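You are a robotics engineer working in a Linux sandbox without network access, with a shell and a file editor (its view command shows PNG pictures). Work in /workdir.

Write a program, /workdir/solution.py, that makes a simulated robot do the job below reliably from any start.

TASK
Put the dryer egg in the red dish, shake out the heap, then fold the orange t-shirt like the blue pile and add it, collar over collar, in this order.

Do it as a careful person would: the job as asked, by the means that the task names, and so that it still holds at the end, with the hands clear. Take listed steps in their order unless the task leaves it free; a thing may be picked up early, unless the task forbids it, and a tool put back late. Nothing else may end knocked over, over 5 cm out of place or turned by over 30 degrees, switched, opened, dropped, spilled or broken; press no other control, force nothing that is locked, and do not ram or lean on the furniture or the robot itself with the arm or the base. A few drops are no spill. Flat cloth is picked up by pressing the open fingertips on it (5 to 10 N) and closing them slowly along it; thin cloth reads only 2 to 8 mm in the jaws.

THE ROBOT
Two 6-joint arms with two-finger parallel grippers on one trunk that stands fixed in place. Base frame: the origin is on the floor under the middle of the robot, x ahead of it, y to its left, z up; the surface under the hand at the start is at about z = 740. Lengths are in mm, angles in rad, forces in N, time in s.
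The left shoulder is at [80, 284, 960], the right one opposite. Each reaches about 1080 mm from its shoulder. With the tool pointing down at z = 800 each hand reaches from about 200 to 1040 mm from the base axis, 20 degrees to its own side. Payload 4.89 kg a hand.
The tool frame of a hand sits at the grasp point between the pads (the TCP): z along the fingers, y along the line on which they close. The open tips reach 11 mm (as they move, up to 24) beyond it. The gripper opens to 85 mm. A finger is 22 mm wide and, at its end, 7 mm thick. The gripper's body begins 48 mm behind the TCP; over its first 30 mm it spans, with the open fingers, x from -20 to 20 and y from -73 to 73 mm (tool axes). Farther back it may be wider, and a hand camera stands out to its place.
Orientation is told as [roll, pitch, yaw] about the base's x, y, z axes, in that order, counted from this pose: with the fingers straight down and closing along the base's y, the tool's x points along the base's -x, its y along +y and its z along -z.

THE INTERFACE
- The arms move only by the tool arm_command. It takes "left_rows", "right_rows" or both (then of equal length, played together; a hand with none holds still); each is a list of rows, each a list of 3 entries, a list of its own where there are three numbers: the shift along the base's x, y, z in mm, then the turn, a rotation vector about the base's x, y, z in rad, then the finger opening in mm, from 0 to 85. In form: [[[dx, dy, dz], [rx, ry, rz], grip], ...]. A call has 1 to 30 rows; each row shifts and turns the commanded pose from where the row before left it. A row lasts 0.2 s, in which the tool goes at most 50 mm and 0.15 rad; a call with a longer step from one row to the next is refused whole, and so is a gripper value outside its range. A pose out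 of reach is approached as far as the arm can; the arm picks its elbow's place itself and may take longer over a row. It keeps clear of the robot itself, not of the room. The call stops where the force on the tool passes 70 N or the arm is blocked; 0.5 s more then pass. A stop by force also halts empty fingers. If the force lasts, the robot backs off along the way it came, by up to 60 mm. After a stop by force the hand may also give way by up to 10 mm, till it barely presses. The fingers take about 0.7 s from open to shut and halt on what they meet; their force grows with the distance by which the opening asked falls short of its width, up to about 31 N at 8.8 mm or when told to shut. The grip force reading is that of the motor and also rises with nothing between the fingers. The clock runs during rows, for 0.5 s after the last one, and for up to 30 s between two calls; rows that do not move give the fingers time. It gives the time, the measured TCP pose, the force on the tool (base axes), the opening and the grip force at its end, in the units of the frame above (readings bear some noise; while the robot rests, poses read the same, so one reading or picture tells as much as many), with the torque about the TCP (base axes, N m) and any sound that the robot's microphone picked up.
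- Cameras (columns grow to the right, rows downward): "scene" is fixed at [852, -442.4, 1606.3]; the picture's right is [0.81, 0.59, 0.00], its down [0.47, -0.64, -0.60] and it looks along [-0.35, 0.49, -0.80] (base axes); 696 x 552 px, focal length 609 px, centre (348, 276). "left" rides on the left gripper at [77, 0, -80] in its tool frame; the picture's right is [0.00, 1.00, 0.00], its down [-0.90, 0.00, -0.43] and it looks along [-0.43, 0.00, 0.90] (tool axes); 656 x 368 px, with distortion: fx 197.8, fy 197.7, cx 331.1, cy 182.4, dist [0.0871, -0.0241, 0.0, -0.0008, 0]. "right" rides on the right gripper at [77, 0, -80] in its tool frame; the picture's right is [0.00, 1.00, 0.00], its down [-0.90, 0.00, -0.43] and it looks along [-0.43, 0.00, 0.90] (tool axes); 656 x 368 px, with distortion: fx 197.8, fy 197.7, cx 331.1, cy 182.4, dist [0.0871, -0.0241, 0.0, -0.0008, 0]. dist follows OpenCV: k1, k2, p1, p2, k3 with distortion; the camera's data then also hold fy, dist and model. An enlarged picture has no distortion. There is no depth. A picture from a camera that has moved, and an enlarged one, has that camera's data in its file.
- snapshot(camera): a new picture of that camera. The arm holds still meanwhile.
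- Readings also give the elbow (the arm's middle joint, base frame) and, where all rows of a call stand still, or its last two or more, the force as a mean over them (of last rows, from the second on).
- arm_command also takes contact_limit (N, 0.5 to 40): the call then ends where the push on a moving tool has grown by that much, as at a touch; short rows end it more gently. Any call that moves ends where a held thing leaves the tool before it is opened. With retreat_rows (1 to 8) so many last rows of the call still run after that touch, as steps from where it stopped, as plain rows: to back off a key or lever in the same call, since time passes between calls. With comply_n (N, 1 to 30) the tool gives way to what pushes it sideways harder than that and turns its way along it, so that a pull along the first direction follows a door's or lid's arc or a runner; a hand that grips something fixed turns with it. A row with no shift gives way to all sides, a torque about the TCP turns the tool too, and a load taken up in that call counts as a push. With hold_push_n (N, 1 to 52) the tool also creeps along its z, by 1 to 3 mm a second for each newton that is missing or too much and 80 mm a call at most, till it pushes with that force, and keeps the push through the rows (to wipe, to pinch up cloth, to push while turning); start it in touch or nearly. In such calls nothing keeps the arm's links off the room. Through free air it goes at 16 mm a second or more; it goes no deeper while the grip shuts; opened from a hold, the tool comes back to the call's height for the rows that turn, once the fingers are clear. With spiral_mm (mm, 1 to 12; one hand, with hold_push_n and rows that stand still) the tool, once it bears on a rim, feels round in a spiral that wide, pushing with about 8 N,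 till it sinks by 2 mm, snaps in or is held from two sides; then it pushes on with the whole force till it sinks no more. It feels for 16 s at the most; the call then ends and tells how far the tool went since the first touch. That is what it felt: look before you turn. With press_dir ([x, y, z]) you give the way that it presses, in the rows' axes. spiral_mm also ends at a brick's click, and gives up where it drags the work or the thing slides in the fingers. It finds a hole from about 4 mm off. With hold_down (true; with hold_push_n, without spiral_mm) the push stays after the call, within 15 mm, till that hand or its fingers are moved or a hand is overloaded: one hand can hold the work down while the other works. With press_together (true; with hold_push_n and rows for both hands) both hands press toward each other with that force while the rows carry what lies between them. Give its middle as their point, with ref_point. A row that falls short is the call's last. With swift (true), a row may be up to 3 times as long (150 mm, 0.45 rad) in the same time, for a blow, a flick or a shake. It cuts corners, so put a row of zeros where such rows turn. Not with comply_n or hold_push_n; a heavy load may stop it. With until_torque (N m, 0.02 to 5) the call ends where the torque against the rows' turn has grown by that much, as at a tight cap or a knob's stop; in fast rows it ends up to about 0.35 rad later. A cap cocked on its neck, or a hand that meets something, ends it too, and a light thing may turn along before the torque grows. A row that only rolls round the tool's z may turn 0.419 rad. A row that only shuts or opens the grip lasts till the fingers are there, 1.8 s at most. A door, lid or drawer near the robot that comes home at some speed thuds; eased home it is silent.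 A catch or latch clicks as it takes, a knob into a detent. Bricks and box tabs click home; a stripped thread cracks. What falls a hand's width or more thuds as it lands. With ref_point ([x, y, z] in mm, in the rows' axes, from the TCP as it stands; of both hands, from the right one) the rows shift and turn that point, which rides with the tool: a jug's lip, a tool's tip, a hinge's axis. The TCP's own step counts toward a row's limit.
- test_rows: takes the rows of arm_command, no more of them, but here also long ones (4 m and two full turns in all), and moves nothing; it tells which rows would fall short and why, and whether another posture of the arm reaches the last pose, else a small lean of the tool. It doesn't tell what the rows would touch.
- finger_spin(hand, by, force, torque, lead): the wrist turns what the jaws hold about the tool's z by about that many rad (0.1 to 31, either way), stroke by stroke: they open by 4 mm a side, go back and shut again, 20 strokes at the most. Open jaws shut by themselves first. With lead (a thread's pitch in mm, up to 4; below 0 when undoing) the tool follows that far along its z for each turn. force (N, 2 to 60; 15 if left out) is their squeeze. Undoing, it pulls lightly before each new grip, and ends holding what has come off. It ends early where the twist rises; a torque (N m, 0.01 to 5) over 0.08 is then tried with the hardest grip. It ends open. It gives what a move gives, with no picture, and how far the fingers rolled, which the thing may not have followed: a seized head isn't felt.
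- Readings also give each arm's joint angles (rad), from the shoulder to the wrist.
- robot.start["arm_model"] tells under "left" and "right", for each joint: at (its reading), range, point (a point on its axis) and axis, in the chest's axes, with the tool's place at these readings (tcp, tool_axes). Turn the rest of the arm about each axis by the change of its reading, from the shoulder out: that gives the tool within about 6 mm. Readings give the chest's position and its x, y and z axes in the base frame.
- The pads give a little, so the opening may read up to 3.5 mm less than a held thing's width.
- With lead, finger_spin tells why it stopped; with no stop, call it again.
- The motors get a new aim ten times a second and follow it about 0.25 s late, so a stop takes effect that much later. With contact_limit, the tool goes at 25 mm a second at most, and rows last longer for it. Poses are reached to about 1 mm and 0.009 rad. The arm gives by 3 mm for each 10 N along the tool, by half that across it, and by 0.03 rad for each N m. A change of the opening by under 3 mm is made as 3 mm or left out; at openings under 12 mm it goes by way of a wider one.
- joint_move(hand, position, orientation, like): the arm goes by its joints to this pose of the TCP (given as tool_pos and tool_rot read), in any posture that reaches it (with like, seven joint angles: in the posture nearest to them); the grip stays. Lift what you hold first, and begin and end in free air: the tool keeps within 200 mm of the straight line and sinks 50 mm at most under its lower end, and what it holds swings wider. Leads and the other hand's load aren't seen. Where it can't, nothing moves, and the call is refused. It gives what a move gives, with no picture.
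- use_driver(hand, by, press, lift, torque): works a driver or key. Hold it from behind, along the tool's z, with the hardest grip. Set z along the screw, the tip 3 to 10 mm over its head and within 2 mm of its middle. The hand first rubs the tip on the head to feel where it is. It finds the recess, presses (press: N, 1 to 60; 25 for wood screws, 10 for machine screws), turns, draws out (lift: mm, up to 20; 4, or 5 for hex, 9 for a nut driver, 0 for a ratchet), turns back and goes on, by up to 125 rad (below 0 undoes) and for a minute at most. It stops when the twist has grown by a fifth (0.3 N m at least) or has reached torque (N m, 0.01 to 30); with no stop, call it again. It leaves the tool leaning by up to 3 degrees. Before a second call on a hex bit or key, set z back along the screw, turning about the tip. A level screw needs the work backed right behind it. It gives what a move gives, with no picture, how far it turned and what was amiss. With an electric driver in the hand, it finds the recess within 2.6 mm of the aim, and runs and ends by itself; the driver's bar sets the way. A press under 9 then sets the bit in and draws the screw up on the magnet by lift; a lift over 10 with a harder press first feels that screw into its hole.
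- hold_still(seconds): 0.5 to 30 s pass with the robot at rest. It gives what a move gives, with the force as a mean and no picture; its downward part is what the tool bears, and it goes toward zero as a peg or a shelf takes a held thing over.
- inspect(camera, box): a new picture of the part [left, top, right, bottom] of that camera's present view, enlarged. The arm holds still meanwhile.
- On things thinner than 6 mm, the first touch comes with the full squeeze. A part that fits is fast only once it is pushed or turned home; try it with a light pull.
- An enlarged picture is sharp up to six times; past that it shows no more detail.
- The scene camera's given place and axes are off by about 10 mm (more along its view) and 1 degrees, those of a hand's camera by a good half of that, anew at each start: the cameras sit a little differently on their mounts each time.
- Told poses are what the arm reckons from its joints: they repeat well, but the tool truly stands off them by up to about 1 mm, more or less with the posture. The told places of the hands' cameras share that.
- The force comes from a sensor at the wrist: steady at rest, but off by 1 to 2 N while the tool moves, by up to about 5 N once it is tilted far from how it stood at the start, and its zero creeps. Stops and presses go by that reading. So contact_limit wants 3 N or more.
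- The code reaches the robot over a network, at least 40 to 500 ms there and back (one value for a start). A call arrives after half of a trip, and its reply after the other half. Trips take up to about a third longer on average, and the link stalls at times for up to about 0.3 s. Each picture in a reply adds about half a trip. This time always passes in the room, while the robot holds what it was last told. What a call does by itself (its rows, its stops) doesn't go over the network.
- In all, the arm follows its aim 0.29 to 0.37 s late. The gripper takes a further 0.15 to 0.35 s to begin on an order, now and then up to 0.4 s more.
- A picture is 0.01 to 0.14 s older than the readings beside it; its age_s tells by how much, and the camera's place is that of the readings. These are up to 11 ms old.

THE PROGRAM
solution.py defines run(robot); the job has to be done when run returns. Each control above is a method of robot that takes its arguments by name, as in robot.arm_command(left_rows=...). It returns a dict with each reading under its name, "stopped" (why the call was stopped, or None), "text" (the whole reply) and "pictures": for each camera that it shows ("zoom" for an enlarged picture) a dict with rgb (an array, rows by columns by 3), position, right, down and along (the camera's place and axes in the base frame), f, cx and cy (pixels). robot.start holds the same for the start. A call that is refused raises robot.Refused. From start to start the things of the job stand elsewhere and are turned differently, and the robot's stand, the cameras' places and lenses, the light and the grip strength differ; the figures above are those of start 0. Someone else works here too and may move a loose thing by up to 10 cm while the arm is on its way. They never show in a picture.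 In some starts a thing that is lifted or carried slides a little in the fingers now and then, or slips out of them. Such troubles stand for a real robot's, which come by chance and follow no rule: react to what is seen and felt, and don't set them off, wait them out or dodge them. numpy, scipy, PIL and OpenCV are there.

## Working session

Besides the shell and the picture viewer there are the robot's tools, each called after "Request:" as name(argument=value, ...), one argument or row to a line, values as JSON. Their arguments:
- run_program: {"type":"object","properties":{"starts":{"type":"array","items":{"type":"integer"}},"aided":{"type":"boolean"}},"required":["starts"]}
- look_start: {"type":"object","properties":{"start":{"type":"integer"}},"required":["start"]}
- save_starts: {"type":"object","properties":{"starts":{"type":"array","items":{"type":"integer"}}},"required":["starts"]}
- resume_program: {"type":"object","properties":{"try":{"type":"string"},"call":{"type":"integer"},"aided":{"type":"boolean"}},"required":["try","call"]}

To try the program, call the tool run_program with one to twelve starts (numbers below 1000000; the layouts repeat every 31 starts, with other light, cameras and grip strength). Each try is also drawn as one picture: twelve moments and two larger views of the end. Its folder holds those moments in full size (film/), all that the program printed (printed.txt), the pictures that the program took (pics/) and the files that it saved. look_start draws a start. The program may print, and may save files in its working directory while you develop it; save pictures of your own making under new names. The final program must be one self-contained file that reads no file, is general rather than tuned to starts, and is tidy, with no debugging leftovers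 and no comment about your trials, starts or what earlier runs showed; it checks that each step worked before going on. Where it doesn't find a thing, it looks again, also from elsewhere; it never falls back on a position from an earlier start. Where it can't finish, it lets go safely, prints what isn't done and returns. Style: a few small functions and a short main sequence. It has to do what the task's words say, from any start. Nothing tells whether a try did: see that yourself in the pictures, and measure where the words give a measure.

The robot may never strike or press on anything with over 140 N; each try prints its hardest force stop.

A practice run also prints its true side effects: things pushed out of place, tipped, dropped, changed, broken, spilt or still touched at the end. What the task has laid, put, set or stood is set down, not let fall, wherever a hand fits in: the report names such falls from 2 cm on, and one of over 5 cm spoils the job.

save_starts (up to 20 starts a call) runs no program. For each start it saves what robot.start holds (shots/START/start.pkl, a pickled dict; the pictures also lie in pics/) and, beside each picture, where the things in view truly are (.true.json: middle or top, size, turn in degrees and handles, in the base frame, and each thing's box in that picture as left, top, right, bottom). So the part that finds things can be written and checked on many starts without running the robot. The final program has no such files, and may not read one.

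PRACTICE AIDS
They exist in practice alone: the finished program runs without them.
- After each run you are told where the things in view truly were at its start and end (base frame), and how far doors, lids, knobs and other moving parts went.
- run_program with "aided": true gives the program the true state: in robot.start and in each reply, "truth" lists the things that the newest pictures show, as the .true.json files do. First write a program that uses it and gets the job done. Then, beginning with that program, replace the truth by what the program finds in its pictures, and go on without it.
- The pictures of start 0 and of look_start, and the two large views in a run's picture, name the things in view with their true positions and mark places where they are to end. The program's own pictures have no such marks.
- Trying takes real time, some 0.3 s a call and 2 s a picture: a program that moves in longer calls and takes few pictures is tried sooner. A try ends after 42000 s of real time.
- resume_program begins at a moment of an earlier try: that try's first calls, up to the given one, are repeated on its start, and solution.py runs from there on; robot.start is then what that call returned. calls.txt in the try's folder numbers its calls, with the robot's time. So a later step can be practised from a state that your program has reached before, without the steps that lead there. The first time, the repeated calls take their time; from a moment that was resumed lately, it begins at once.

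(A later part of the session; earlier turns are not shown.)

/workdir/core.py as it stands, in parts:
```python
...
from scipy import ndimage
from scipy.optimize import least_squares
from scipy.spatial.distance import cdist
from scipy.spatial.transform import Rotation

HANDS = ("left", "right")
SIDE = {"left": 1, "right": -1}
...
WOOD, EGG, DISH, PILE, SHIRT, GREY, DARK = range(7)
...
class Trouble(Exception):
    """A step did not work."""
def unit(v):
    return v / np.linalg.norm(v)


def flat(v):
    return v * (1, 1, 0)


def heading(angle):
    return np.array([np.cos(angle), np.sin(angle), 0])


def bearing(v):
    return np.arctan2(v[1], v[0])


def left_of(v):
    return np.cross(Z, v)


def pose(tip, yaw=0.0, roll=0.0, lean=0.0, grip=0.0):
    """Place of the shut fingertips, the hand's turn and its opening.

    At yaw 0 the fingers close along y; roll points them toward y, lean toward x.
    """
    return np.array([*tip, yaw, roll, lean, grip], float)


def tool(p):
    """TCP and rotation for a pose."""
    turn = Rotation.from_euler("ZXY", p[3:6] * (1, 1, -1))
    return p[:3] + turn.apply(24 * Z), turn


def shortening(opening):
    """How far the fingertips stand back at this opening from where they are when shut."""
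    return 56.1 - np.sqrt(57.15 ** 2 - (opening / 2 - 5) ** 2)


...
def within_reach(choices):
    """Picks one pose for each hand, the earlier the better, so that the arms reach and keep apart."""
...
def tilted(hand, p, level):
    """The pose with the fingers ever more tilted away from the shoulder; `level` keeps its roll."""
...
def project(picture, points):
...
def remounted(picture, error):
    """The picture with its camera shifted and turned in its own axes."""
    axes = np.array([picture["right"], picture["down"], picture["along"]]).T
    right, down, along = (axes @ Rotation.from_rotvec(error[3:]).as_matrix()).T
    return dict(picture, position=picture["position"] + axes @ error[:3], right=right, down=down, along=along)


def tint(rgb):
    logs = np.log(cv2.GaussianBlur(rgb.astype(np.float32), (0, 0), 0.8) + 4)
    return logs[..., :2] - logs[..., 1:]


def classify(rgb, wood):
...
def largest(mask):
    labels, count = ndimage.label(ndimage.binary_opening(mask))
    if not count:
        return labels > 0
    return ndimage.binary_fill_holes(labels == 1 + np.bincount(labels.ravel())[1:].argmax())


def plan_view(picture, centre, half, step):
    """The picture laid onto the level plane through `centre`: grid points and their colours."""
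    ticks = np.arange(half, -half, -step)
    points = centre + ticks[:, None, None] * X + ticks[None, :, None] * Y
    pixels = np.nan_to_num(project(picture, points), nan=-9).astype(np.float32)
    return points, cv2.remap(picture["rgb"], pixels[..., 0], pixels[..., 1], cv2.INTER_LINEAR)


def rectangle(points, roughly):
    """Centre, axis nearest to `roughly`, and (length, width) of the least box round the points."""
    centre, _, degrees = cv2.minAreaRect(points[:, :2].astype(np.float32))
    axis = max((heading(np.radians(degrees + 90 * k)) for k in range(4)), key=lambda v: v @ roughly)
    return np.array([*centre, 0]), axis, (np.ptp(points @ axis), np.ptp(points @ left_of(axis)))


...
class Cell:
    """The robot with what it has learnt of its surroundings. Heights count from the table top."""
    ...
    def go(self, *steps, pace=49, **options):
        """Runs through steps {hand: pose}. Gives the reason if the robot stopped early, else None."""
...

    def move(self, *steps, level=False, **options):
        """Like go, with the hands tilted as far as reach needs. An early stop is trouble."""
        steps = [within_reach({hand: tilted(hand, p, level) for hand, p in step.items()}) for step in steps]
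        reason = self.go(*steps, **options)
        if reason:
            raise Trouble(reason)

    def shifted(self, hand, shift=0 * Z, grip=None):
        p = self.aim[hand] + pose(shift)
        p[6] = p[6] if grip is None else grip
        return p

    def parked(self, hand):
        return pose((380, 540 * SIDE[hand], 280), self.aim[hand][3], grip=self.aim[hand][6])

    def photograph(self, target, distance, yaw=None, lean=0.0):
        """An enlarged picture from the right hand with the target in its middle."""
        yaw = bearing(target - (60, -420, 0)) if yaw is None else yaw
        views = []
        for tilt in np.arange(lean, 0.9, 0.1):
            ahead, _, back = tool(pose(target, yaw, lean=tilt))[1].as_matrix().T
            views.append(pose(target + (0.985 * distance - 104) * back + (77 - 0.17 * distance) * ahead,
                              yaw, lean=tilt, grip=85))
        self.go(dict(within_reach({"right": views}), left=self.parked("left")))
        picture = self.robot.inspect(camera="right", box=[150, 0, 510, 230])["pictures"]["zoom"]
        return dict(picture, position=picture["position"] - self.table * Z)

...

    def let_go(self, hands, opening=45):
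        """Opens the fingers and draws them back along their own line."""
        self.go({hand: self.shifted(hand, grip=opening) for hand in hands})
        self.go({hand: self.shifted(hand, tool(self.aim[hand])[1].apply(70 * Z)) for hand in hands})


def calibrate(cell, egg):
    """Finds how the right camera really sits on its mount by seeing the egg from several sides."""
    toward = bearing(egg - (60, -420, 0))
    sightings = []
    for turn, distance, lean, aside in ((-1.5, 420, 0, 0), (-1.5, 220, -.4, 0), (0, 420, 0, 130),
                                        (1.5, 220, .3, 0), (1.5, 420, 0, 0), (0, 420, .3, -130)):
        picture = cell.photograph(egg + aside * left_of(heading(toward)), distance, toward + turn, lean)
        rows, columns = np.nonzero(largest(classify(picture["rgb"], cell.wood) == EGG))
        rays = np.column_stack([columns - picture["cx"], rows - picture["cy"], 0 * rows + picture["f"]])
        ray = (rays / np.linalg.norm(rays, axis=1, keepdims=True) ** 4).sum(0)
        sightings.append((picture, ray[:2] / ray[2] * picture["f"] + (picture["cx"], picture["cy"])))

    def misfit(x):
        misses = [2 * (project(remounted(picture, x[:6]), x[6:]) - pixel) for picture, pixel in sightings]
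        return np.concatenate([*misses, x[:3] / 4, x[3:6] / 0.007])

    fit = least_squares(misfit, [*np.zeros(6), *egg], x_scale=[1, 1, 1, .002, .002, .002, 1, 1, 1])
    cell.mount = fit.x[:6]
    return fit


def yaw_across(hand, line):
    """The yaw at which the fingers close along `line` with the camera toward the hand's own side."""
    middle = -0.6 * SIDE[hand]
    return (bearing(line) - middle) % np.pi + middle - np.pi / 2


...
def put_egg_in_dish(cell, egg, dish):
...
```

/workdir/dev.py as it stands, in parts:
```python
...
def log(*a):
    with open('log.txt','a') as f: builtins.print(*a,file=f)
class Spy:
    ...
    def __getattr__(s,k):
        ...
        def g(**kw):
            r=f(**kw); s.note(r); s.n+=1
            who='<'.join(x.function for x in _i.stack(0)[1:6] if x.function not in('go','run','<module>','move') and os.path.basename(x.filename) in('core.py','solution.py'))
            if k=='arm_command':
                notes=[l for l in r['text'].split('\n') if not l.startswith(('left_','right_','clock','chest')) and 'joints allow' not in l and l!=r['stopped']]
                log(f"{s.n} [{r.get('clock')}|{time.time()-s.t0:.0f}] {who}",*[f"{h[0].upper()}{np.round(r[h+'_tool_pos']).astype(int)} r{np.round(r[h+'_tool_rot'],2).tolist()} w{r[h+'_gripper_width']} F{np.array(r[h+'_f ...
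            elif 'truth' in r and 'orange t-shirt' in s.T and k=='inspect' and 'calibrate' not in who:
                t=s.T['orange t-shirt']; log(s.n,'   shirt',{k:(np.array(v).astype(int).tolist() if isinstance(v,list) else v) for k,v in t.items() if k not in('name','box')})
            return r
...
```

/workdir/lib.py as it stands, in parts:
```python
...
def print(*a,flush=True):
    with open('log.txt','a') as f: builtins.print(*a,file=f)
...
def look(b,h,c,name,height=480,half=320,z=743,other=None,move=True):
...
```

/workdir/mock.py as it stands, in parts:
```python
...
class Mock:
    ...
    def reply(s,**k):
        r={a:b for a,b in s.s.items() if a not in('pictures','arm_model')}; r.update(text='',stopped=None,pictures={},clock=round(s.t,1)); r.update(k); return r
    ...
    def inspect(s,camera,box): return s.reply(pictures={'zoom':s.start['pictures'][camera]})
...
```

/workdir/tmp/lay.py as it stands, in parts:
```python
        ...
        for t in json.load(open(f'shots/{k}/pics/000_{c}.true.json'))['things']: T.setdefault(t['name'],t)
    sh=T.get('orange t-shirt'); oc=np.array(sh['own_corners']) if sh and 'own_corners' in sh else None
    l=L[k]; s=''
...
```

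View /workdir/tmp/v.png

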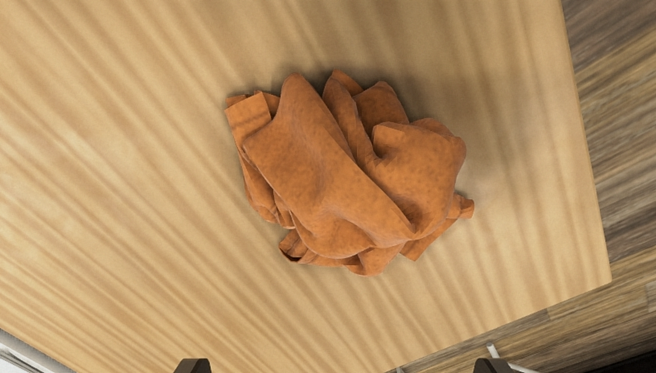

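```bash
cd /workdir; python - <<'E'
s=open('core.py').read()
s=s.replace("from scipy.optimize import least_squares\n","from scipy.optimize import least_squares, minimize\n")
s=s.replace("from scipy.spatial.transform import Rotation\n","from scipy.spatial.transform import Rotation\nfrom scipy.special import expit\n")
a=s.index("    def photograph("); b=s.index("    def let_go(")
s=s[:a]+'''    def picture(self, reply):
        picture = next(iter(reply["pictures"].values()))
        return dict(picture, position=picture["position"] - self.table * Z)

    def photograph(self, target, distance, yaw=None, lean=0.0):
        """An enlarged picture from the right hand with the target in its middle."""
        yaw = bearing(target - (60, -420, 0)) if yaw is None else yaw
        views = []
        for tilt in np.arange(lean, 0.9, 0.1):
            ahead, _, back = tool(pose(target, yaw, lean=tilt))[1].as_matrix().T
            views.append(pose(target + (0.985 * distance - 104) * back + (77 - 0.17 * distance) * ahead,
                              yaw, lean=tilt, grip=85))
        view = within_reach({"right": views})
        if self.go(dict(view, left=self.parked("left"))):
            self.go({"left": self.parked("left")})
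            self.go(view)
        return remounted(self.picture(self.robot.inspect(camera="right", box=[150, 0, 510, 230])), self.mount)

    def find(self, kind, near, distance=600):
        """The points that the largest thing of this kind covers in the level plane through `near`."""
        points, rgb = plan_view(self.photograph(near, distance), near, 0.7 * distance, distance / 400)
        return points[largest(classify(rgb, self.wood) == kind)]

    def pinch(self, grips, opening=42, above=70, press=6):
        """Takes cloth at {hand: (point, yaw)}: presses the open fingertips down there and shuts them."""
        low = within_reach({hand: tilted(hand, pose(flat(point) - shortening(opening) * Z, yaw, grip=opening), True)
                            for hand, (point, yaw) in grips.items()})
        self.reach(*({hand: p + pose(height * Z) for hand, p in low.items()} for height in (above, 25)))
        unloaded = {hand: self.state[hand + "_force"][2] for hand in grips}
        self.reach(*({hand: p + pose(height * Z) for hand, p in low.items()} for height in (10, 0)))
        for _ in range(3):
            excess = {hand: self.state[hand + "_force"][2] - unloaded[hand] - press for hand in grips}
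            if max(map(abs, excess.values())) < 3:
                break
            self.reach({hand: self.shifted(hand, excess[hand] / 4 * Z) for hand in grips})
        self.reach({hand: self.shifted(hand, grip=0) for hand in grips})
        self.check_hold(grips)

    def check_hold(self, hands):
        if any(self.state[hand + "_gripper_width"] < 1 for hand in hands):
            raise Trouble("the fingers hold no cloth")

'''+s[b:]
s=s.replace('''    def move(self, *steps, level=False, **options):
        """Like go, with the hands tilted as far as reach needs. An early stop is trouble."""
        steps = [within_reach({hand: tilted(hand, p, level) for hand, p in step.items()}) for step in steps]
        reason = self.go(*steps, **options)
        if reason:
            raise Trouble(reason)
''','''    def reach(self, *steps, **options):
        """Like go, but an early stop is trouble."""
        reason = self.go(*steps, **options)
        if reason:
            raise Trouble(reason)

    def move(self, *steps, level=False, **options):
        """Like reach, with the hands tilted as far as the arms need."""
        self.reach(*(within_reach({hand: tilted(hand, p, level) for hand, p in step.items()}) for step in steps),
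                   **options)
''')
a=s.index("def calibrate(")
s=s[:a]+'''def surfaces(rgb, wood):
    """Kinds of surface in a wide view, where the duller floor is not taken for the table, and the table's tint."""
    light = cv2.GaussianBlur(rgb[..., 0], (0, 0), 1.5)
    woody = classify(rgb, wood) == WOOD
    wood = np.median(tint(rgb)[woody & (light >= np.percentile(light[woody], 75))], 0)
    kinds = classify(rgb, wood)
    kinds[(kinds == WOOD) & (light < cv2.threshold(light[woody], 0, 255, cv2.THRESH_OTSU)[0])] = GREY
    return kinds, wood


def fit_table(points, votes):
    """The rectangle that takes in the most votes: centre, axis away from the robot, half depth and half length."""
    def loss(x):
        d, ahead = points[::2, ::2] - (*x[:2], 0), heading(x[2] / 500)
        return -(votes[::2, ::2] * expit((x[3] - abs(d @ ahead)) / 5) * expit((x[4] - abs(d @ left_of(ahead))) / 5)).sum()

    top = points[largest(ndimage.binary_opening(votes > 0, iterations=4))]
    across = np.linalg.svd(top - top.mean(0), full_matrices=False)[2][1]
    centre, ahead, size = rectangle(top, across * np.sign(across[0]))
    x = minimize(loss, [*centre[:2], 500 * bearing(ahead), size[0] / 2, size[1] / 2], method="BFGS",
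                 options={"maxiter": 30}).x
    return np.array([*x[:2], 0]), heading(x[2] / 500), x[3], x[4]


def survey(cell):
    """Looks round with both hands. Gives the table and the rough places of the things on it."""
    views = []
    for lean in (-0.25, 0.3):
        cell.move({hand: pose((500, 315 * SIDE[hand], 416), lean=lean, grip=85) for hand in HANDS})
        for hand in HANDS:
            points, rgb = plan_view(cell.picture(cell.robot.snapshot(camera=hand)), 750 * X, 1100, 5)
            kinds, wood = surfaces(rgb, cell.wood)
            views.append(kinds)
    cell.wood = wood
    count = {kind: (np.array(views) == kind).sum(0) for kind in range(DARK)}
    table = centre, ahead, depth, length = fit_table(points, np.sign(count[WOOD] - count[GREY]))
    inside = (abs((points - centre) @ ahead) < depth - 10) & (abs((points - centre) @ left_of(ahead)) < length - 10)
    places = {}
    for kind in (EGG, DISH, PILE, SHIRT):
        seen = largest(inside & (count[kind] >= count[WOOD].clip(1)))
        if seen.any():
            places[kind] = points[seen].mean(0)
    return table, places


def near_edge(cell, near, ahead):
    """A point on the table's near edge and the direction square to it, from a close look."""
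    picture = cell.photograph(near + 60 * ahead, 400, bearing(ahead))
    depths, sides = np.arange(-60, 60, 1.5), np.arange(-180, 181, 12)
    points = near + depths[:, None, None] * ahead + sides[None, :, None] * left_of(ahead)
    pixels = np.nan_to_num(project(picture, points), nan=-9).astype(np.float32)
    rgb = cv2.remap(cv2.GaussianBlur(picture["rgb"], (0, 0), 1), pixels[..., 0], pixels[..., 1], cv2.INTER_LINEAR)
    light = rgb[..., 0].astype(float)
    steps = depths[np.cumsum(light - light.mean(0), 0).argmin(0)] + 0.75
    slope, offset = theilslopes(steps, sides, method="joint")[:2]
    return near + offset * ahead, unit(ahead - slope * left_of(ahead))


'''+s[a:]
s=s.replace("from scipy.special import expit\n","from scipy.special import expit\nfrom scipy.stats import theilslopes\n")
s=s.replace('''    cell.mount = fit.x[:6]''','''    cell.mount = fit.x[:6]''')
open('core.py','w').write(s)
E
cat > tmp/sv.py <<'E'
import pickle,sys,numpy as np,cv2,time
sys.path.insert(0,'/workdir'); from core import *
for k in range(1,9):
    D=pickle.load(open(f'runs/012_start{k}/data.pkl','rb'))
    P=[{a:(np.array(v) if isinstance(v,list) else v) for a,v in p.items()} for p in D['survey'][:4]]
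    class R:
        start=pickle.load(open(f'shots/{k}/start.pkl','rb'))
        def snapshot(s,camera): return dict(pictures={camera:P.pop(0)})
    c=Cell(R()); c.move=lambda *a:0; t=time.time()
    (ce,ah,d,l),pl=survey(c)
    print(k,ce.astype(int),round(np.degrees(bearing(ah)),1),int(d),int(l),[p[:2].astype(int).tolist() for p in pl.values()],c.wood.round(2),round(time.time()-t,1))
E
python tmp/sv.py
```

```text
1 [871 123   0] 44.7 349 605 [[772, -174], [917, -296], [1116, -152], [543, 292]] [0.16 0.29] 1.0
2 [696 -18   0] 0.2 352 604 [[469, -170], [438, -360], [669, -400], [594, 351]] [0.07 0.21] 0.9
3 [ 595 -423    0] -1.0 351 598 [[327, -564], [303, -772], [539, -804], [512, -170]] [0.21 0.34] 1.2
4 [ 543 -381    0] -0.3 351 602 [[294, -577], [272, -732], [515, -754], [475, -110]] [0.2 0.3] 1.0
5 [840  79   0] 0.1 345 596 [[613, -88], [585, -253], [800, -249], [690, 417]] [0.19 0.32] 1.0
6 [856  18   0] -0.0 348 599 [[624, -168], [595, -364], [834, -341], [816, 365]] [0.2  0.32] 0.9
7 [701 122   0] -0.1 351 597 [[483, -7], [434, -213], [645, -223], [660, 493]] [0.15 0.23] 0.9
8 [841  33   0] 0.6 343 593 [[590, -155], [598, -330], [818, -303], [716, 388]] [0.13 0.26] 0.8
```

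```bash
cd /workdir; cat > solution.py <<'E'
import sys,os,pickle; sys.path.insert(0,'/workdir')
import dev
from dev import log
from core import *
import core
H=np.pi/2
def A(*a): return np.array(a,float)
def run(robot):
    S=int(os.getcwd().split('start')[-1]); spy=dev.Spy(robot); c=Cell(spy); T=spy.T
    (ce,ah,d,l),pl=survey(c); log('table',ce,np.degrees(bearing(ah)),d,l,pl,c.wood*100)
    dish=put_egg_in_dish(c,pl[EGG],pl[DISH]); fit=calibrate(c,dish+26*Z); log('cal',fit.x[:3],np.degrees(fit.x[3:6]),fit.x[6:],np.abs(fit.fun[:12]).max())
    e=left_of(ah); near=ce-d*ah; near=near+e*((dish-near)@e+330)
    o,a2=near_edge(c,near,ah); log('edge',near,o,np.degrees(bearing(a2)))
    D={}
    def views(name,t):
        P=[]; base=bearing(t-(60,-420,0))
        for dy,lean in((0,0),(0,0.6),(-1.3,0.6),(1.3,0.6),(0,-0.5)):
            P.append(c.photograph(t,420,base+dy,lean))
        D[name]=(t,P,dict(T['orange t-shirt'])); pickle.dump(D,open('data.pkl','wb'))
    views('before',flat(pl[SHIRT]))
    SB,SA=flat(np.array(T['orange t-shirt']['own_corners'][2:])); u=unit(SA-SB)
    dist={33:60,42:100,45:100,57:240,40:140,50:140,44:180,34:180,31:200,58:200,60:240,32:140}[S]
    b=SB-8*left_of(u)-4*u
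    hand='right' if np.hypot(b[0]-60,b[1]+420)<np.hypot(b[0]-60,b[1]-420) else 'left'
    yaw=yaw_across(hand,left_of(u))
    if hand=='left': c.go(dict(right=c.parked('right')))
    c.move({hand:pose(b+200*Z,yaw,grip=40)})
    c.pinch({hand:(b,yaw)},40,140)
    w=-e if S not in(33,57,50) else -u
    c.move({hand:pose(b+20*w+20*Z,yaw)},{hand:pose(b+(dist-20)*w+20*Z,yaw)},{hand:pose(b+dist*w+3*Z,yaw)},pace=35)
    c.let_go([hand]); c.move({hand:c.shifted(hand,120*Z)})
    views('after',flat(pl[SHIRT])+0.6*dist*w)
    c.find(SHIRT,flat(pl[SHIRT])+0.6*dist*w,500)
E
python - <<'E'
import re
s=open('/workdir/dev.py').read()
s=s.replace("not in('go','run','<module>','move')","not in('go','run','<module>','move','reach')").replace("_i.stack(0)[1:6]","_i.stack(0)[1:7]")
open('/workdir/dev.py','w').write(s)
E
python -c "import core"
```

```text
(no output)
```

Request:
run_program(
  starts=[31,32,33,34,40,42,44,45,50,57,58,60],
  aided=true,
)

```text
start 31: the program ran to its end; ended at 120 s after 69 calls; force stops 0; side effects: none; picture: runs/015_start31/film.png
truly, at the start (base frame, mm): dryer egg middle [572.0, -144.0, 761.0], turned 155.0 degrees; egg dish top [585.0, -289.0, 745.0], turned -80.0 degrees; orange t-shirt middle [723.0, 395.0, 771.0], its own corners (two of the hem, then the upper outer ends) [[697.0, 374.0, 748.0], [723.0, 375.0, 741.0], [805.0, 330.0, 741.0], [667.0, 481.0, 742.0]], the middle of its top edge [760.0, 424.0, 742.0], 21% lying open; red dish middle [585.0, -289.0, 755.0], turned -80.0 degrees; folded blue t-shirt middle [796.0, -290.0, 771.0], turned -88.0 degrees; folded blue t-shirt middle [794.0, -286.0, 750.0], turned -90.0 degrees
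truly, at the end (base frame, mm): dryer egg middle [587.0, -287.0, 766.0], turned 138.0 degrees; egg dish top [585.0, -289.0, 745.0], turned -80.0 degrees; orange t-shirt middle [751.0, 298.0, 766.0], its own corners (two of the hem, then the upper outer ends) [[718.0, 329.0, 744.0], [748.0, 305.0, 741.0], [812.0, 148.0, 741.0], [762.0, 448.0, 743.0]], the middle of its top edge [800.0, 339.0, 742.0], 27% lying open

start 32: the program ran to its end; ended at 91 s after 61 calls; force stops 0; side effects: none; picture: runs/015_start32/film.png
truly, at the start (base frame, mm): dryer egg middle [747.0, -166.0, 761.0], turned -124.0 degrees; egg dish top [890.0, -288.0, 745.0], turned -38.0 degrees; orange t-shirt middle [533.0, 276.0, 771.0], its own corners (two of the hem, then the upper outer ends) [[523.0, 244.0, 748.0], [544.0, 260.0, 741.0], [637.0, 271.0, 741.0], [437.0, 315.0, 742.0]], the middle of its top edge [545.0, 321.0, 742.0], 22% lying open; red dish middle [890.0, -288.0, 755.0], turned -38.0 degrees
truly, at the end (base frame, mm): dryer egg middle [893.0, -283.0, 766.0], turned -90.0 degrees; egg dish top [890.0, -288.0, 745.0], turned -38.0 degrees; orange t-shirt middle [586.0, 239.0, 767.0], its own corners (two of the hem, then the upper outer ends) [[550.0, 230.0, 746.0], [586.0, 241.0, 741.0], [727.0, 171.0, 744.0], [472.0, 334.0, 743.0]], the middle of its top edge [585.0, 304.0, 742.0], 27% lying open

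start 33: the program ran to its end; ended at 99 s after 67 calls; force stops 0; side effects: none; picture: runs/015_start33/film.png
truly, at the start (base frame, mm): dryer egg middle [475.0, -165.0, 761.0], turned 154.0 degrees; egg dish top [445.0, -354.0, 745.0], turned -97.0 degrees; orange t-shirt middle [584.0, 329.0, 770.0], its own corners (two of the hem, then the upper outer ends) [[551.0, 329.0, 748.0], [572.0, 314.0, 741.0], [610.0, 228.0, 741.0], [593.0, 432.0, 742.0]], the middle of its top edge [631.0, 330.0, 742.0], 21% lying open; folded blue t-shirt middle [666.0, -384.0, 771.0], turned -81.0 degrees; folded blue t-shirt middle [665.0, -375.0, 750.0], turned -83.0 degrees; red dish middle [445.0, -354.0, 755.0], turned -97.0 degrees
truly, at the end (base frame, mm): dryer egg middle [447.0, -353.0, 766.0], turned 119.0 degrees; egg dish top [445.0, -354.0, 745.0], turned -97.0 degrees; orange t-shirt middle [583.0, 309.0, 769.0], its own corners (two of the hem, then the upper outer ends) [[551.0, 322.0, 747.0], [575.0, 306.0, 741.0], [614.0, 171.0, 741.0], [593.0, 432.0, 742.0]], the middle of its top edge [634.0, 327.0, 741.0], 24% lying open

start 34: the program ran to its end; ended at 107 s after 63 calls; force stops 0; side effects: none; picture: runs/015_start34/film.png
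truly, at the start (base frame, mm): dryer egg middle [341.0, -550.0, 761.0], turned 143.0 degrees; egg dish top [319.0, -754.0, 745.0], turned -91.0 degrees; orange t-shirt middle [510.0, -157.0, 771.0], its own corners (two of the hem, then the upper outer ends) [[482.0, -175.0, 748.0], [508.0, -176.0, 741.0], [586.0, -228.0, 741.0], [462.0, -66.0, 742.0]], the middle of its top edge [549.0, -131.0, 742.0], 21% lying open; red dish middle [319.0, -754.0, 755.0], turned -91.0 degrees
truly, at the end (base frame, mm): dryer egg middle [321.0, -750.0, 766.0], turned 120.0 degrees; egg dish top [319.0, -754.0, 745.0], turned -91.0 degrees; orange t-shirt middle [532.0, -246.0, 766.0], its own corners (two of the hem, then the upper outer ends) [[498.0, -217.0, 746.0], [529.0, -241.0, 741.0], [596.0, -401.0, 741.0], [539.0, -94.0, 743.0]], the middle of its top edge [580.0, -204.0, 742.0], 27% lying open

start 40: the program ran to its end; ended at 105 s after 63 calls; force stops 0; side effects: none; picture: runs/015_start40/film.png
truly, at the start (base frame, mm): dryer egg middle [553.0, -192.0, 761.0], turned 171.0 degrees; egg dish top [540.0, -390.0, 745.0], turned -98.0 degrees; orange t-shirt middle [675.0, 221.0, 770.0], its own corners (two of the hem, then the upper outer ends) [[642.0, 214.0, 748.0], [666.0, 204.0, 741.0], [720.0, 127.0, 741.0], [662.0, 324.0, 742.0]], the middle of its top edge [721.0, 232.0, 742.0], 22% lying open; red dish middle [540.0, -390.0, 755.0], turned -98.0 degrees; folded blue t-shirt middle [749.0, -407.0, 771.0], turned -93.0 degrees; folded blue t-shirt middle [747.0, -407.0, 750.0], turned -96.0 degrees
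truly, at the end (base frame, mm): dryer egg middle [532.0, -383.0, 766.0], turned -157.0 degrees; egg dish top [540.0, -390.0, 745.0], turned -98.0 degrees; orange t-shirt middle [686.0, 152.0, 767.0], its own corners (two of the hem, then the upper outer ends) [[652.0, 183.0, 746.0], [678.0, 158.0, 741.0], [756.0, 9.0, 741.0], [701.0, 301.0, 743.0]], the middle of its top edge [731.0, 192.0, 742.0], 28% lying open

start 42: the program ran to its end; ended at 111 s after 61 calls; force stops 0; side effects: none; picture: runs/015_start42/film.png
truly, at the start (base frame, mm): dryer egg middle [419.0, -83.0, 761.0], turned 163.0 degrees; egg dish top [442.0, -302.0, 745.0], turned -77.0 degrees; orange t-shirt middle [575.0, 263.0, 770.0], its own corners (two of the hem, then the upper outer ends) [[542.0, 265.0, 748.0], [562.0, 249.0, 741.0], [594.0, 161.0, 741.0], [591.0, 365.0, 742.0]], the middle of its top edge [622.0, 261.0, 742.0], 21% lying open; folded blue t-shirt middle [667.0, -305.0, 771.0], turned -78.0 degrees; folded blue t-shirt middle [666.0, -296.0, 750.0], turned -81.0 degrees; red dish middle [442.0, -302.0, 755.0], turned -77.0 degrees
truly, at the end (base frame, mm): dryer egg middle [443.0, -300.0, 766.0], turned 137.0 degrees; egg dish top [442.0, -302.0, 745.0], turned -77.0 degrees; orange t-shirt middle [573.0, 219.0, 768.0], its own corners (two of the hem, then the upper outer ends) [[544.0, 245.0, 747.0], [566.0, 220.0, 741.0], [592.0, 68.0, 741.0], [599.0, 359.0, 742.0]], the middle of its top edge [624.0, 253.0, 742.0], 26% lying open

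start 44: the program ran to its end; ended at 117 s after 67 calls; force stops 2, the hardest at 86 N; side effects: none; picture: runs/015_start44/film.png
truly, at the start (base frame, mm): dryer egg middle [477.0, -44.0, 761.0], turned -162.0 degrees; egg dish top [489.0, -225.0, 745.0], turned -100.0 degrees; orange t-shirt middle [635.0, 402.0, 771.0], its own corners (two of the hem, then the upper outer ends) [[605.0, 387.0, 748.0], [632.0, 384.0, 741.0], [705.0, 325.0, 741.0], [594.0, 498.0, 742.0]], the middle of its top edge [676.0, 425.0, 742.0], 22% lying open; red dish middle [489.0, -225.0, 755.0], turned -100.0 degrees; folded blue t-shirt middle [712.0, -222.0, 771.0], turned -83.0 degrees; folded blue t-shirt middle [712.0, -214.0, 750.0], turned -85.0 degrees
truly, at the end (base frame, mm): dryer egg middle [493.0, -223.0, 766.0], turned -149.0 degrees; egg dish top [489.0, -225.0, 745.0], turned -100.0 degrees; orange t-shirt middle [658.0, 313.0, 766.0], its own corners (two of the hem, then the upper outer ends) [[624.0, 344.0, 745.0], [652.0, 318.0, 741.0], [738.0, 173.0, 741.0], [670.0, 464.0, 743.0]], the middle of its top edge [705.0, 353.0, 742.0], 28% lying open

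start 45: the program ran to its end; ended at 126 s after 63 calls; force stops 0; side effects: none; picture: runs/015_start45/film.png
truly, at the start (base frame, mm): dryer egg middle [413.0, -97.0, 761.0], turned -168.0 degrees; egg dish top [382.0, -339.0, 745.0], turned -79.0 degrees; orange t-shirt middle [525.0, 356.0, 771.0], its own corners (two of the hem, then the upper outer ends) [[500.0, 333.0, 748.0], [527.0, 337.0, 741.0], [612.0, 298.0, 741.0], [463.0, 438.0, 742.0]], the middle of its top edge [560.0, 388.0, 742.0], 21% lying open; folded blue t-shirt middle [609.0, -322.0, 771.0], turned -100.0 degrees; folded blue t-shirt middle [607.0, -323.0, 750.0], turned -102.0 degrees; red dish middle [382.0, -339.0, 755.0], turned -79.0 degrees
truly, at the end (base frame, mm): dryer egg middle [380.0, -335.0, 766.0], turned -134.0 degrees; egg dish top [382.0, -339.0, 745.0], turned -79.0 degrees; orange t-shirt middle [531.0, 321.0, 769.0], its own corners (two of the hem, then the upper outer ends) [[504.0, 318.0, 746.0], [532.0, 318.0, 741.0], [632.0, 231.0, 741.0], [470.0, 439.0, 742.0]], the middle of its top edge [563.0, 378.0, 742.0], 25% lying open

start 50: the program ran to its end; ended at 107 s after 69 calls; force stops 1, the hardest at 74 N; side effects: none; picture: runs/015_start50/film.png
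truly, at the start (base frame, mm): dryer egg middle [479.0, -169.0, 761.0], turned 167.0 degrees; egg dish top [443.0, -345.0, 745.0], turned -97.0 degrees; orange t-shirt middle [636.0, 341.0, 771.0], its own corners (two of the hem, then the upper outer ends) [[606.0, 327.0, 748.0], [632.0, 323.0, 741.0], [703.0, 261.0, 741.0], [599.0, 438.0, 742.0]], the middle of its top edge [678.0, 363.0, 742.0], 22% lying open; folded blue t-shirt middle [662.0, -342.0, 771.0], turned -104.0 degrees; folded blue t-shirt middle [660.0, -340.0, 750.0], turned -107.0 degrees; red dish middle [443.0, -345.0, 755.0], turned -97.0 degrees
truly, at the end (base frame, mm): dryer egg middle [433.0, -341.0, 766.0], turned -156.0 degrees; egg dish top [443.0, -345.0, 745.0], turned -97.0 degrees; orange t-shirt middle [672.0, 280.0, 765.0], its own corners (two of the hem, then the upper outer ends) [[627.0, 303.0, 746.0], [658.0, 288.0, 741.0], [768.0, 141.0, 741.0], [640.0, 428.0, 743.0]], the middle of its top edge [700.0, 333.0, 742.0], 28% lying open

start 57: the program ran to its end; ended at 118 s after 61 calls; force stops 0; side effects: none; picture: runs/015_start57/film.png
truly, at the start (base frame, mm): dryer egg middle [403.0, -102.0, 761.0], turned 134.0 degrees; egg dish top [391.0, -281.0, 745.0], turned -96.0 degrees; orange t-shirt middle [511.0, 288.0, 770.0], its own corners (two of the hem, then the upper outer ends) [[478.0, 290.0, 748.0], [498.0, 274.0, 741.0], [530.0, 186.0, 741.0], [526.0, 391.0, 742.0]], the middle of its top edge [558.0, 286.0, 742.0], 21% lying open; folded blue t-shirt middle [628.0, -320.0, 771.0], turned -111.0 degrees; folded blue t-shirt middle [626.0, -313.0, 750.0], turned -114.0 degrees; red dish middle [391.0, -281.0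, 755.0], turned -96.0 degrees
truly, at the end (base frame, mm): dryer egg middle [390.0, -273.0, 766.0], turned 114.0 degrees; egg dish top [391.0, -281.0, 745.0], turned -96.0 degrees; orange t-shirt middle [522.0, 140.0, 761.0], its own corners (two of the hem, then the upper outer ends) [[501.0, 216.0, 742.0], [512.0, 184.0, 741.0], [533.0, -42.0, 742.0], [609.0, 271.0, 743.0]], the middle of its top edge [569.0, 154.0, 742.0], 30% lying open

start 58: the program ran to its end; ended at 114 s after 69 calls; force stops 0; side effects: none; picture: runs/015_start58/film.png
truly, at the start (base frame, mm): dryer egg middle [587.0, -36.0, 761.0], turned -178.0 degrees; egg dish top [585.0, -213.0, 745.0], turned -92.0 degrees; orange t-shirt middle [719.0, 433.0, 770.0], its own corners (two of the hem, then the upper outer ends) [[686.0, 427.0, 748.0], [710.0, 416.0, 741.0], [763.0, 339.0, 741.0], [707.0, 536.0, 742.0]], the middle of its top edge [765.0, 443.0, 742.0], 21% lying open; red dish middle [585.0, -213.0, 755.0], turned -92.0 degrees; folded blue t-shirt middle [818.0, -212.0, 771.0], turned -87.0 degrees; folded blue t-shirt middle [817.0, -207.0, 750.0], turned -90.0 degrees
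truly, at the end (base frame, mm): dryer egg middle [582.0, -211.0, 766.0], turned -145.0 degrees; egg dish top [585.0, -213.0, 745.0], turned -92.0 degrees; orange t-shirt middle [737.0, 323.0, 763.0], its own corners (two of the hem, then the upper outer ends) [[705.0, 382.0, 743.0], [725.0, 352.0, 741.0], [776.0, 155.0, 741.0], [794.0, 465.0, 743.0]], the middle of its top edge [785.0, 347.0, 742.0], 29% lying open

start 60: the program ran to its end; ended at 111 s after 67 calls; force stops 0; side effects: none; picture: runs/015_start60/film.png
truly, at the start (base frame, mm): dryer egg middle [529.0, -158.0, 761.0], turned -180.0 degrees; egg dish top [520.0, -380.0, 745.0], turned -92.0 degrees; orange t-shirt middle [734.0, 335.0, 771.0], its own corners (two of the hem, then the upper outer ends) [[710.0, 311.0, 748.0], [736.0, 316.0, 741.0], [823.0, 279.0, 741.0], [669.0, 415.0, 742.0]], the middle of its top edge [768.0, 368.0, 742.0], 21% lying open; folded blue t-shirt middle [759.0, -339.0, 771.0], turned -102.0 degrees; folded blue t-shirt middle [757.0, -339.0, 750.0], turned -105.0 degrees; red dish middle [520.0, -380.0, 755.0], turned -92.0 degrees
truly, at the end (base frame, mm): dryer egg middle [511.0, -378.0, 766.0], turned -147.0 degrees; egg dish top [520.0, -380.0, 745.0], turned -92.0 degrees; orange t-shirt middle [769.0, 215.0, 765.0], its own corners (two of the hem, then the upper outer ends) [[737.0, 256.0, 745.0], [768.0, 226.0, 741.0], [828.0, 55.0, 741.0], [797.0, 368.0, 743.0]], the middle of its top edge [822.0, 250.0, 742.0], 28% lying open
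```

```bash
cd /workdir; grep -h -E "^(edge|cal)" runs/015_*/log.txt | cut -c1-120 | head -24; grep -h -B2 -A1 -E "stopped|reach" runs/015_start44/log.txt runs/015_start50/log.txt | grep -v shirt | cut -c1-330 | grep -v put_egg | head -20; python mont2.py '015_*' -1 360 420 4
```

```text
cal [-5.1 -4.1 -9. ] [-0.5  0.4  0.2] [ 585.2 -288.8   25.6] 0.8206648989695395
edge [501.7  42.7   0. ] [500.2  42.7   0. ] 0.11681962182311473
cal [-4.3 -1.6 10.9] [-0.1 -0.3 -0.1] [ 895.8 -285.2   29.7] 2.253430145045627
edge [606.5 -99.1   0. ] [ 602.6 -103.     0. ] 45.175528069789955
cal [-2.3  1.7  2.1] [-0.3  0.8  0.5] [ 445.5 -355.    26.8] 1.6767414407378283
edge [341.1 -26.8   0. ] [352.3 -26.9   0. ] -0.48774668816337063
cal [-4.4  1.8  6. ] [-0.1  0.5 -0.3] [ 319.2 -751.7   25.4] 1.4578991677848876
edge [ 240.1 -418.6    0. ] [ 250.4 -418.6    0. ] 0.7406321288043819
cal [ 1.1  7.3 11.9] [ 0.6 -0.6 -0. ] [ 533.1 -384.2   23.5] 1.6100156237125702
edge [445.8 -58.4   0. ] [451.1 -58.3   0. ] 0.4635296641224261
cal [-0.7  5.  -4.3] [-0.4  0.3  0.6] [ 441.8 -302.8   26.7] 1.2028651127913008
edge [345.7  24.6   0. ] [351.9  24.6   0. ] -0.13847233835263897
cal [  3.7  -3.5 -11.7] [-0.1 -0.1 -0.1] [ 495.2 -224.2   25.2] 0.8748944105666396
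edge [393.3 103.7   0. ] [401.5 103.8   0. ] 0.24783471647198385
cal [-5.3  0.5 -2.4] [-0.4  0.5 -0. ] [ 382.4 -337.    25.8] 0.7366014023068601
edge [303.1  -5.    0. ] [302.6  -5.    0. ] -0.19973454360477014
cal [1.6 4.3 2.5] [-0.3  0.  -0. ] [ 433.5 -342.3   23.3] 1.2290791574284867
edge [337.5 -15.7   0. ] [350.1 -15.9   0. ] 0.07769818011018612
cal [-5.4  5.9  5.3] [ 0.2 -0.1 -0.3] [ 388.7 -274.3   27.3] 1.13983013796269
edge [300.1  53.4   0. ] [302.3  53.4   0. ] -0.24062949105347592
cal [ 4.1 -2.4 11.2] [-0.  -0.2 -0.7] [ 584.4 -212.7   25.4] 0.8732957375156047
edge [504.1 116.4   0. ] [501.5 116.4   0. ] 0.002901462498292537
cal [ 4.8 -0.5 -1.6] [-0.8 -0.  -1. ] [ 513.4 -378.6   25.2] 1.590525772312617
edge [447.3 -51.5   0. ] [451.7 -51.6   0. ] -0.060678973616556324
--
33 [56.7|62] photograph<views L[ 379  540 1044] r[0.0, 0.0, -0.0] w85.3 F[-0.4 -0.2  0.1] R[ 535  262 1019] r[0.0, -0.6, 0.96] w85.3 F[ 0.  -0.1 -1.1] 
35 [60.0|65] photograph<views L[ 379  558 1054] r[-0.02, -0.01, -0.0] w84.8 F[-0.8  7.3  6.9] R[448 447 992] r[0.06, -0.75, -0.02] w84.8 F[-0.3 -8.  -9.5] stopped in row 10 (right hand): the force on the tool passed its limit at 85 N (the readings are from after the stop) (hand on the other arm); the commanded pose is now the me
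36 [61.2|66] photograph<views L[ 381  547 1053] r[-0.02, 0.0, 0.0] w83.6 F[-5.6 35.1 23.7]  stops so far: 1, the hardest at 85 N
37 [62.2|67] photograph<views R[451 461 998] r[0.06, -0.73, 0.02] w85.3 F[ -0.7 -40.3   7.1] stopped in row 2 (left hand): the force on the tool passed its limit at 86 N (the readings are from after the stop) (hand on the other arm); the commanded pose is now the measured one right hand out of reach, approached as far as the arm
39 [66.6|71] photograph<views L[ 382  554 1060] r[-0.03, -0.01, 0.0] w84.0 F[-0.1  0.   0.2] R[758 233 988] r[-0.09, -0.85, 2.07] w85.3 F[ 0.2  1.6 -0.4]  right hand out of reach, approached as far as the arm can: row 15 (row 15: joint 3 at its end (1 is at the shoulder); short by 17.0 mm and 0.087 rad) stops so far: 2, the hard
40 [67.7|73] photograph<views L[ 380  540 1045] r[0.0, 0.0, 0.0] w84.0 F[0.1 0.5 0.4]  stops so far: 2, the hardest at 86 N
41 [68.8|74] photograph<views R[757 233 988] r[-0.09, -0.85, 2.07] w85.3 F[-0.1  1.9  0.2]  right hand out of reach, approached as far as the arm can: row 1 (row 1: joint 3 at its end (1 is at the shoulder); short by 12.0 mm and 0.087 rad) stops so far: 2, the hardest at 86 N
--
58 [104.0|230] photograph<views L[ 381  540 1044] r[0.0, 0.0, -1.0] w44.8 F[-0.2 -0.1  0.1] R[424 395 976] r[0.0, -0.8, -0.4] w85.3 F[-1.  -1.2 -0.1]  stops so far: 2, the hardest at 86 N
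60 [109.2|234] photograph<views L[ 381  540 1043] r[0.0, 0.0, -1.0] w44.8 F[0.1 0.2 0. ] R[756 139 999] r[0.0, -0.7, 2.13] w85.3 F[0.5 1.9 0.2]  right hand out of reach, approached as far as the arm can: row 19 (row 19: joint 3 at its end (1 is at the shoulder); short by 10.0 mm and 0.052 rad) stops so far: 2, the hardest at 86 
61 [110.3|235] photograph<views L[ 379  540 1044] r[0.0, 0.0, -1.0] w44.8 F[ 0.   0.  -0.1]  stops so far: 2, the hardest at 86 N
62 [111.4|236] photograph<views R[755 138 998] r[0.0, -0.7, 2.14] w85.3 F[ 1.   1.9 -0.4]  right hand out of reach, approached as far as the arm can: row 1 (row 1: joint 3 at its end (1 is at the shoulder); short by 8.0 mm and 0.052 rad) stops so far: 2, the hardest at 86 N
--
--
33 [49.2|58] photograph<views L[ 380  540 1044] r[-0.0, 0.0, -0.0] w85.0 F[-0.5  0.2  0.4] R[ 530  210 1019] r[-0.0, -0.6, 0.93] w85.0 F[ 1.1  1.2 -0.7] 
35 [52.3|62] photograph<views L[ 380  550 1044] r[-0.01, 0.01, 0.0] w81.9 F[-0.8 38.  -2.7] R[434 432 982] r[0.05, -0.76, -0.23] w84.7 F[  0.3 -36.3   1.9]  right hand out of reach, approached as far as the arm can: row 11 (row 11: joint 3 at its end (1 is at the shoulder); short by 24.0 mm and 0.122 rad)
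36 [53.3|63] photograph<views L[ 381  544 1047] r[-0.0, -0.0, 0.0] w80.5 F[-0.8 53.8  3.3] 
37 [55.2|65] photograph<views R[433 438 974] r[0.06, -0.72, -0.18] w85.0 F[ -1.6 -12.9  -2.1] stopped in row 2 (left hand): the force on the tool passed its limit at 74 N (the readings are from after the stop) (hand on the other arm); the commanded pose is now the measured one right hand out of reach, approached as far as the ar
39 [59.5|69] photograph<views L[ 381  548 1045] r[0.0, -0.01, 0.01] w85.0 F[-0.8 -0.2  0.3] R[750 194 999] r[-0.06, -0.72, 2.12] w85.0 F[ 0.8 -1.3 -0.6]  right hand out of reach, approached as far as the arm can: row 17 (row 17: joint 3 at its end (1 is at the shoulder); short by 20.0 mm and 0.122 rad) stops so far: 1, the harde
```

View /workdir/tmp/v.png

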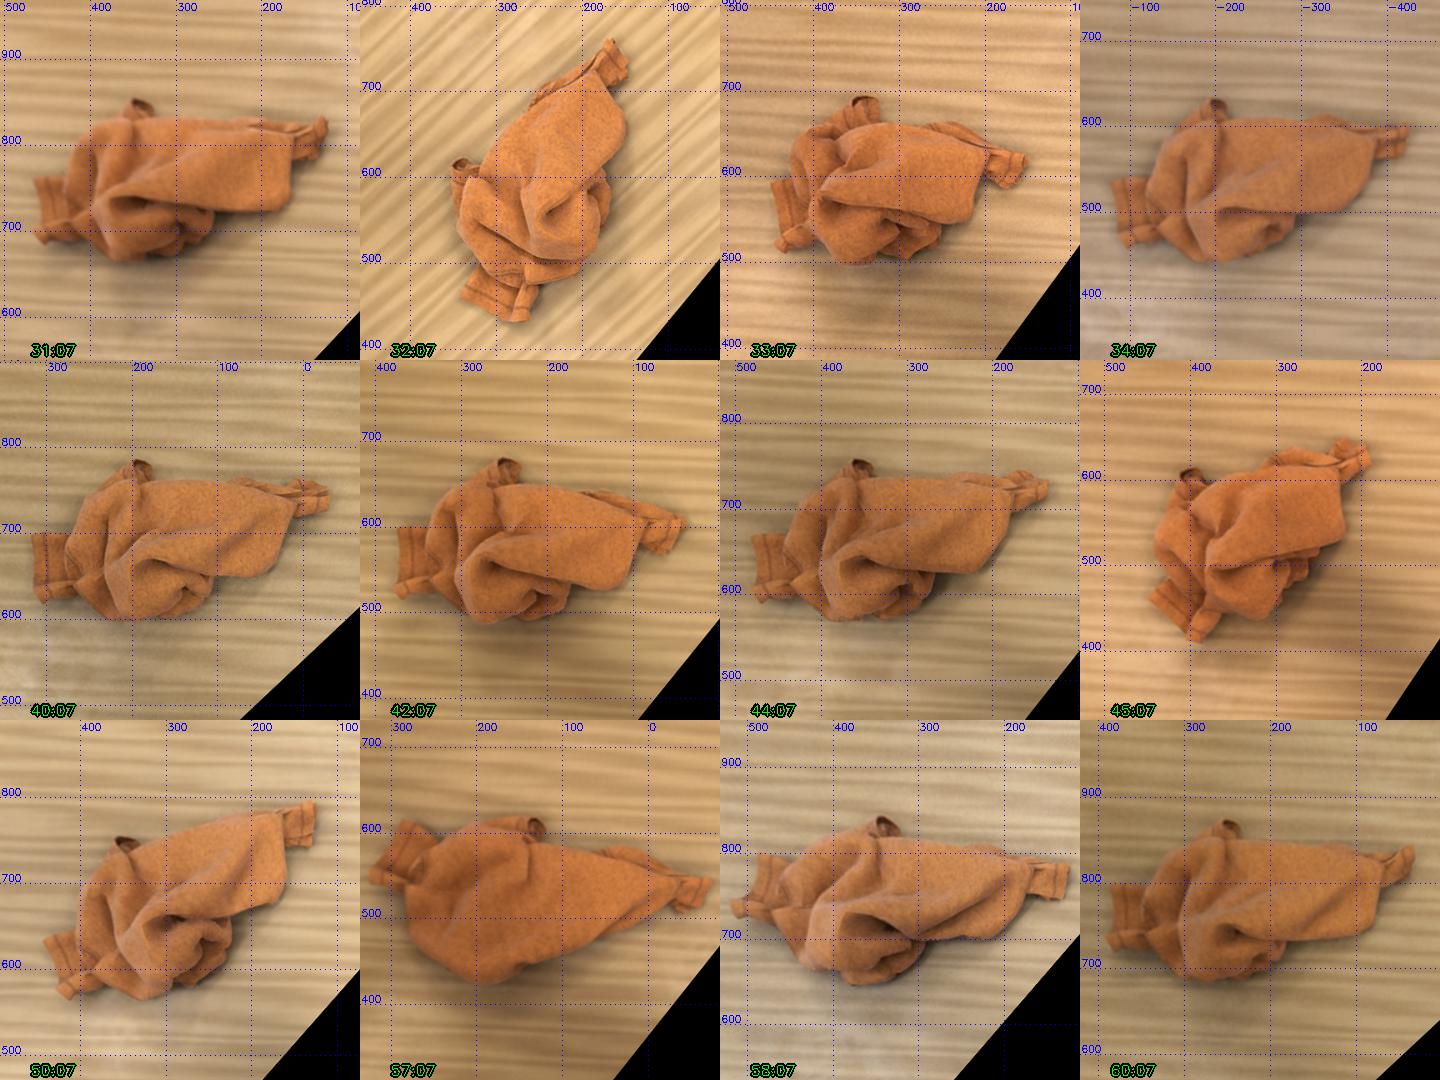

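```bash
cd /workdir; cat > tmp/hv.py <<'E'
import pickle,sys,numpy as np,cv2,glob,re
sys.path.insert(0,'/workdir'); from core import *
rows=[]
for S in (31,32,33,58,60,34):
    D=pickle.load(open(f'runs/015_start{S}/data.pkl','rb')); t,P,T=D['before']; r=[]; ms=[]
    B=np.array(T['own_corners'][2])
    for p in P:
        pts,rgb=plan_view(p,t+3*Z,180,1.5); m=largest(classify(rgb,np.array([.19,.31]))==SHIRT); ms.append(m)
        im=rgb.copy(); i,j=np.unravel_index(np.linalg.norm(pts[...,:2]-B[:2],axis=-1).argmin(),m.shape); cv2.circle(im,(j,i),3,(0,0,255),-1)
        d=p['position']-t; cv2.putText(im,f"{S} az{np.degrees(bearing(d)):.0f} t{np.degrees(np.arctan2(np.hypot(*d[:2]),d[2])):.0f}",(2,12),0,.4,(0,0,0),1); r.append(im)
    h=(np.sum(ms,0)*40+np.all(ms,0)*55).astype(np.uint8); im=np.dstack([h]*3); cv2.circle(im,(j,i),3,(0,0,255),-1); r.append(im)
    rows.append(np.hstack(r))
cv2.imwrite('tmp/v.png',np.vstack(rows)[...,::-1])
E
python tmp/hv.py
```

```text
(no output)
```

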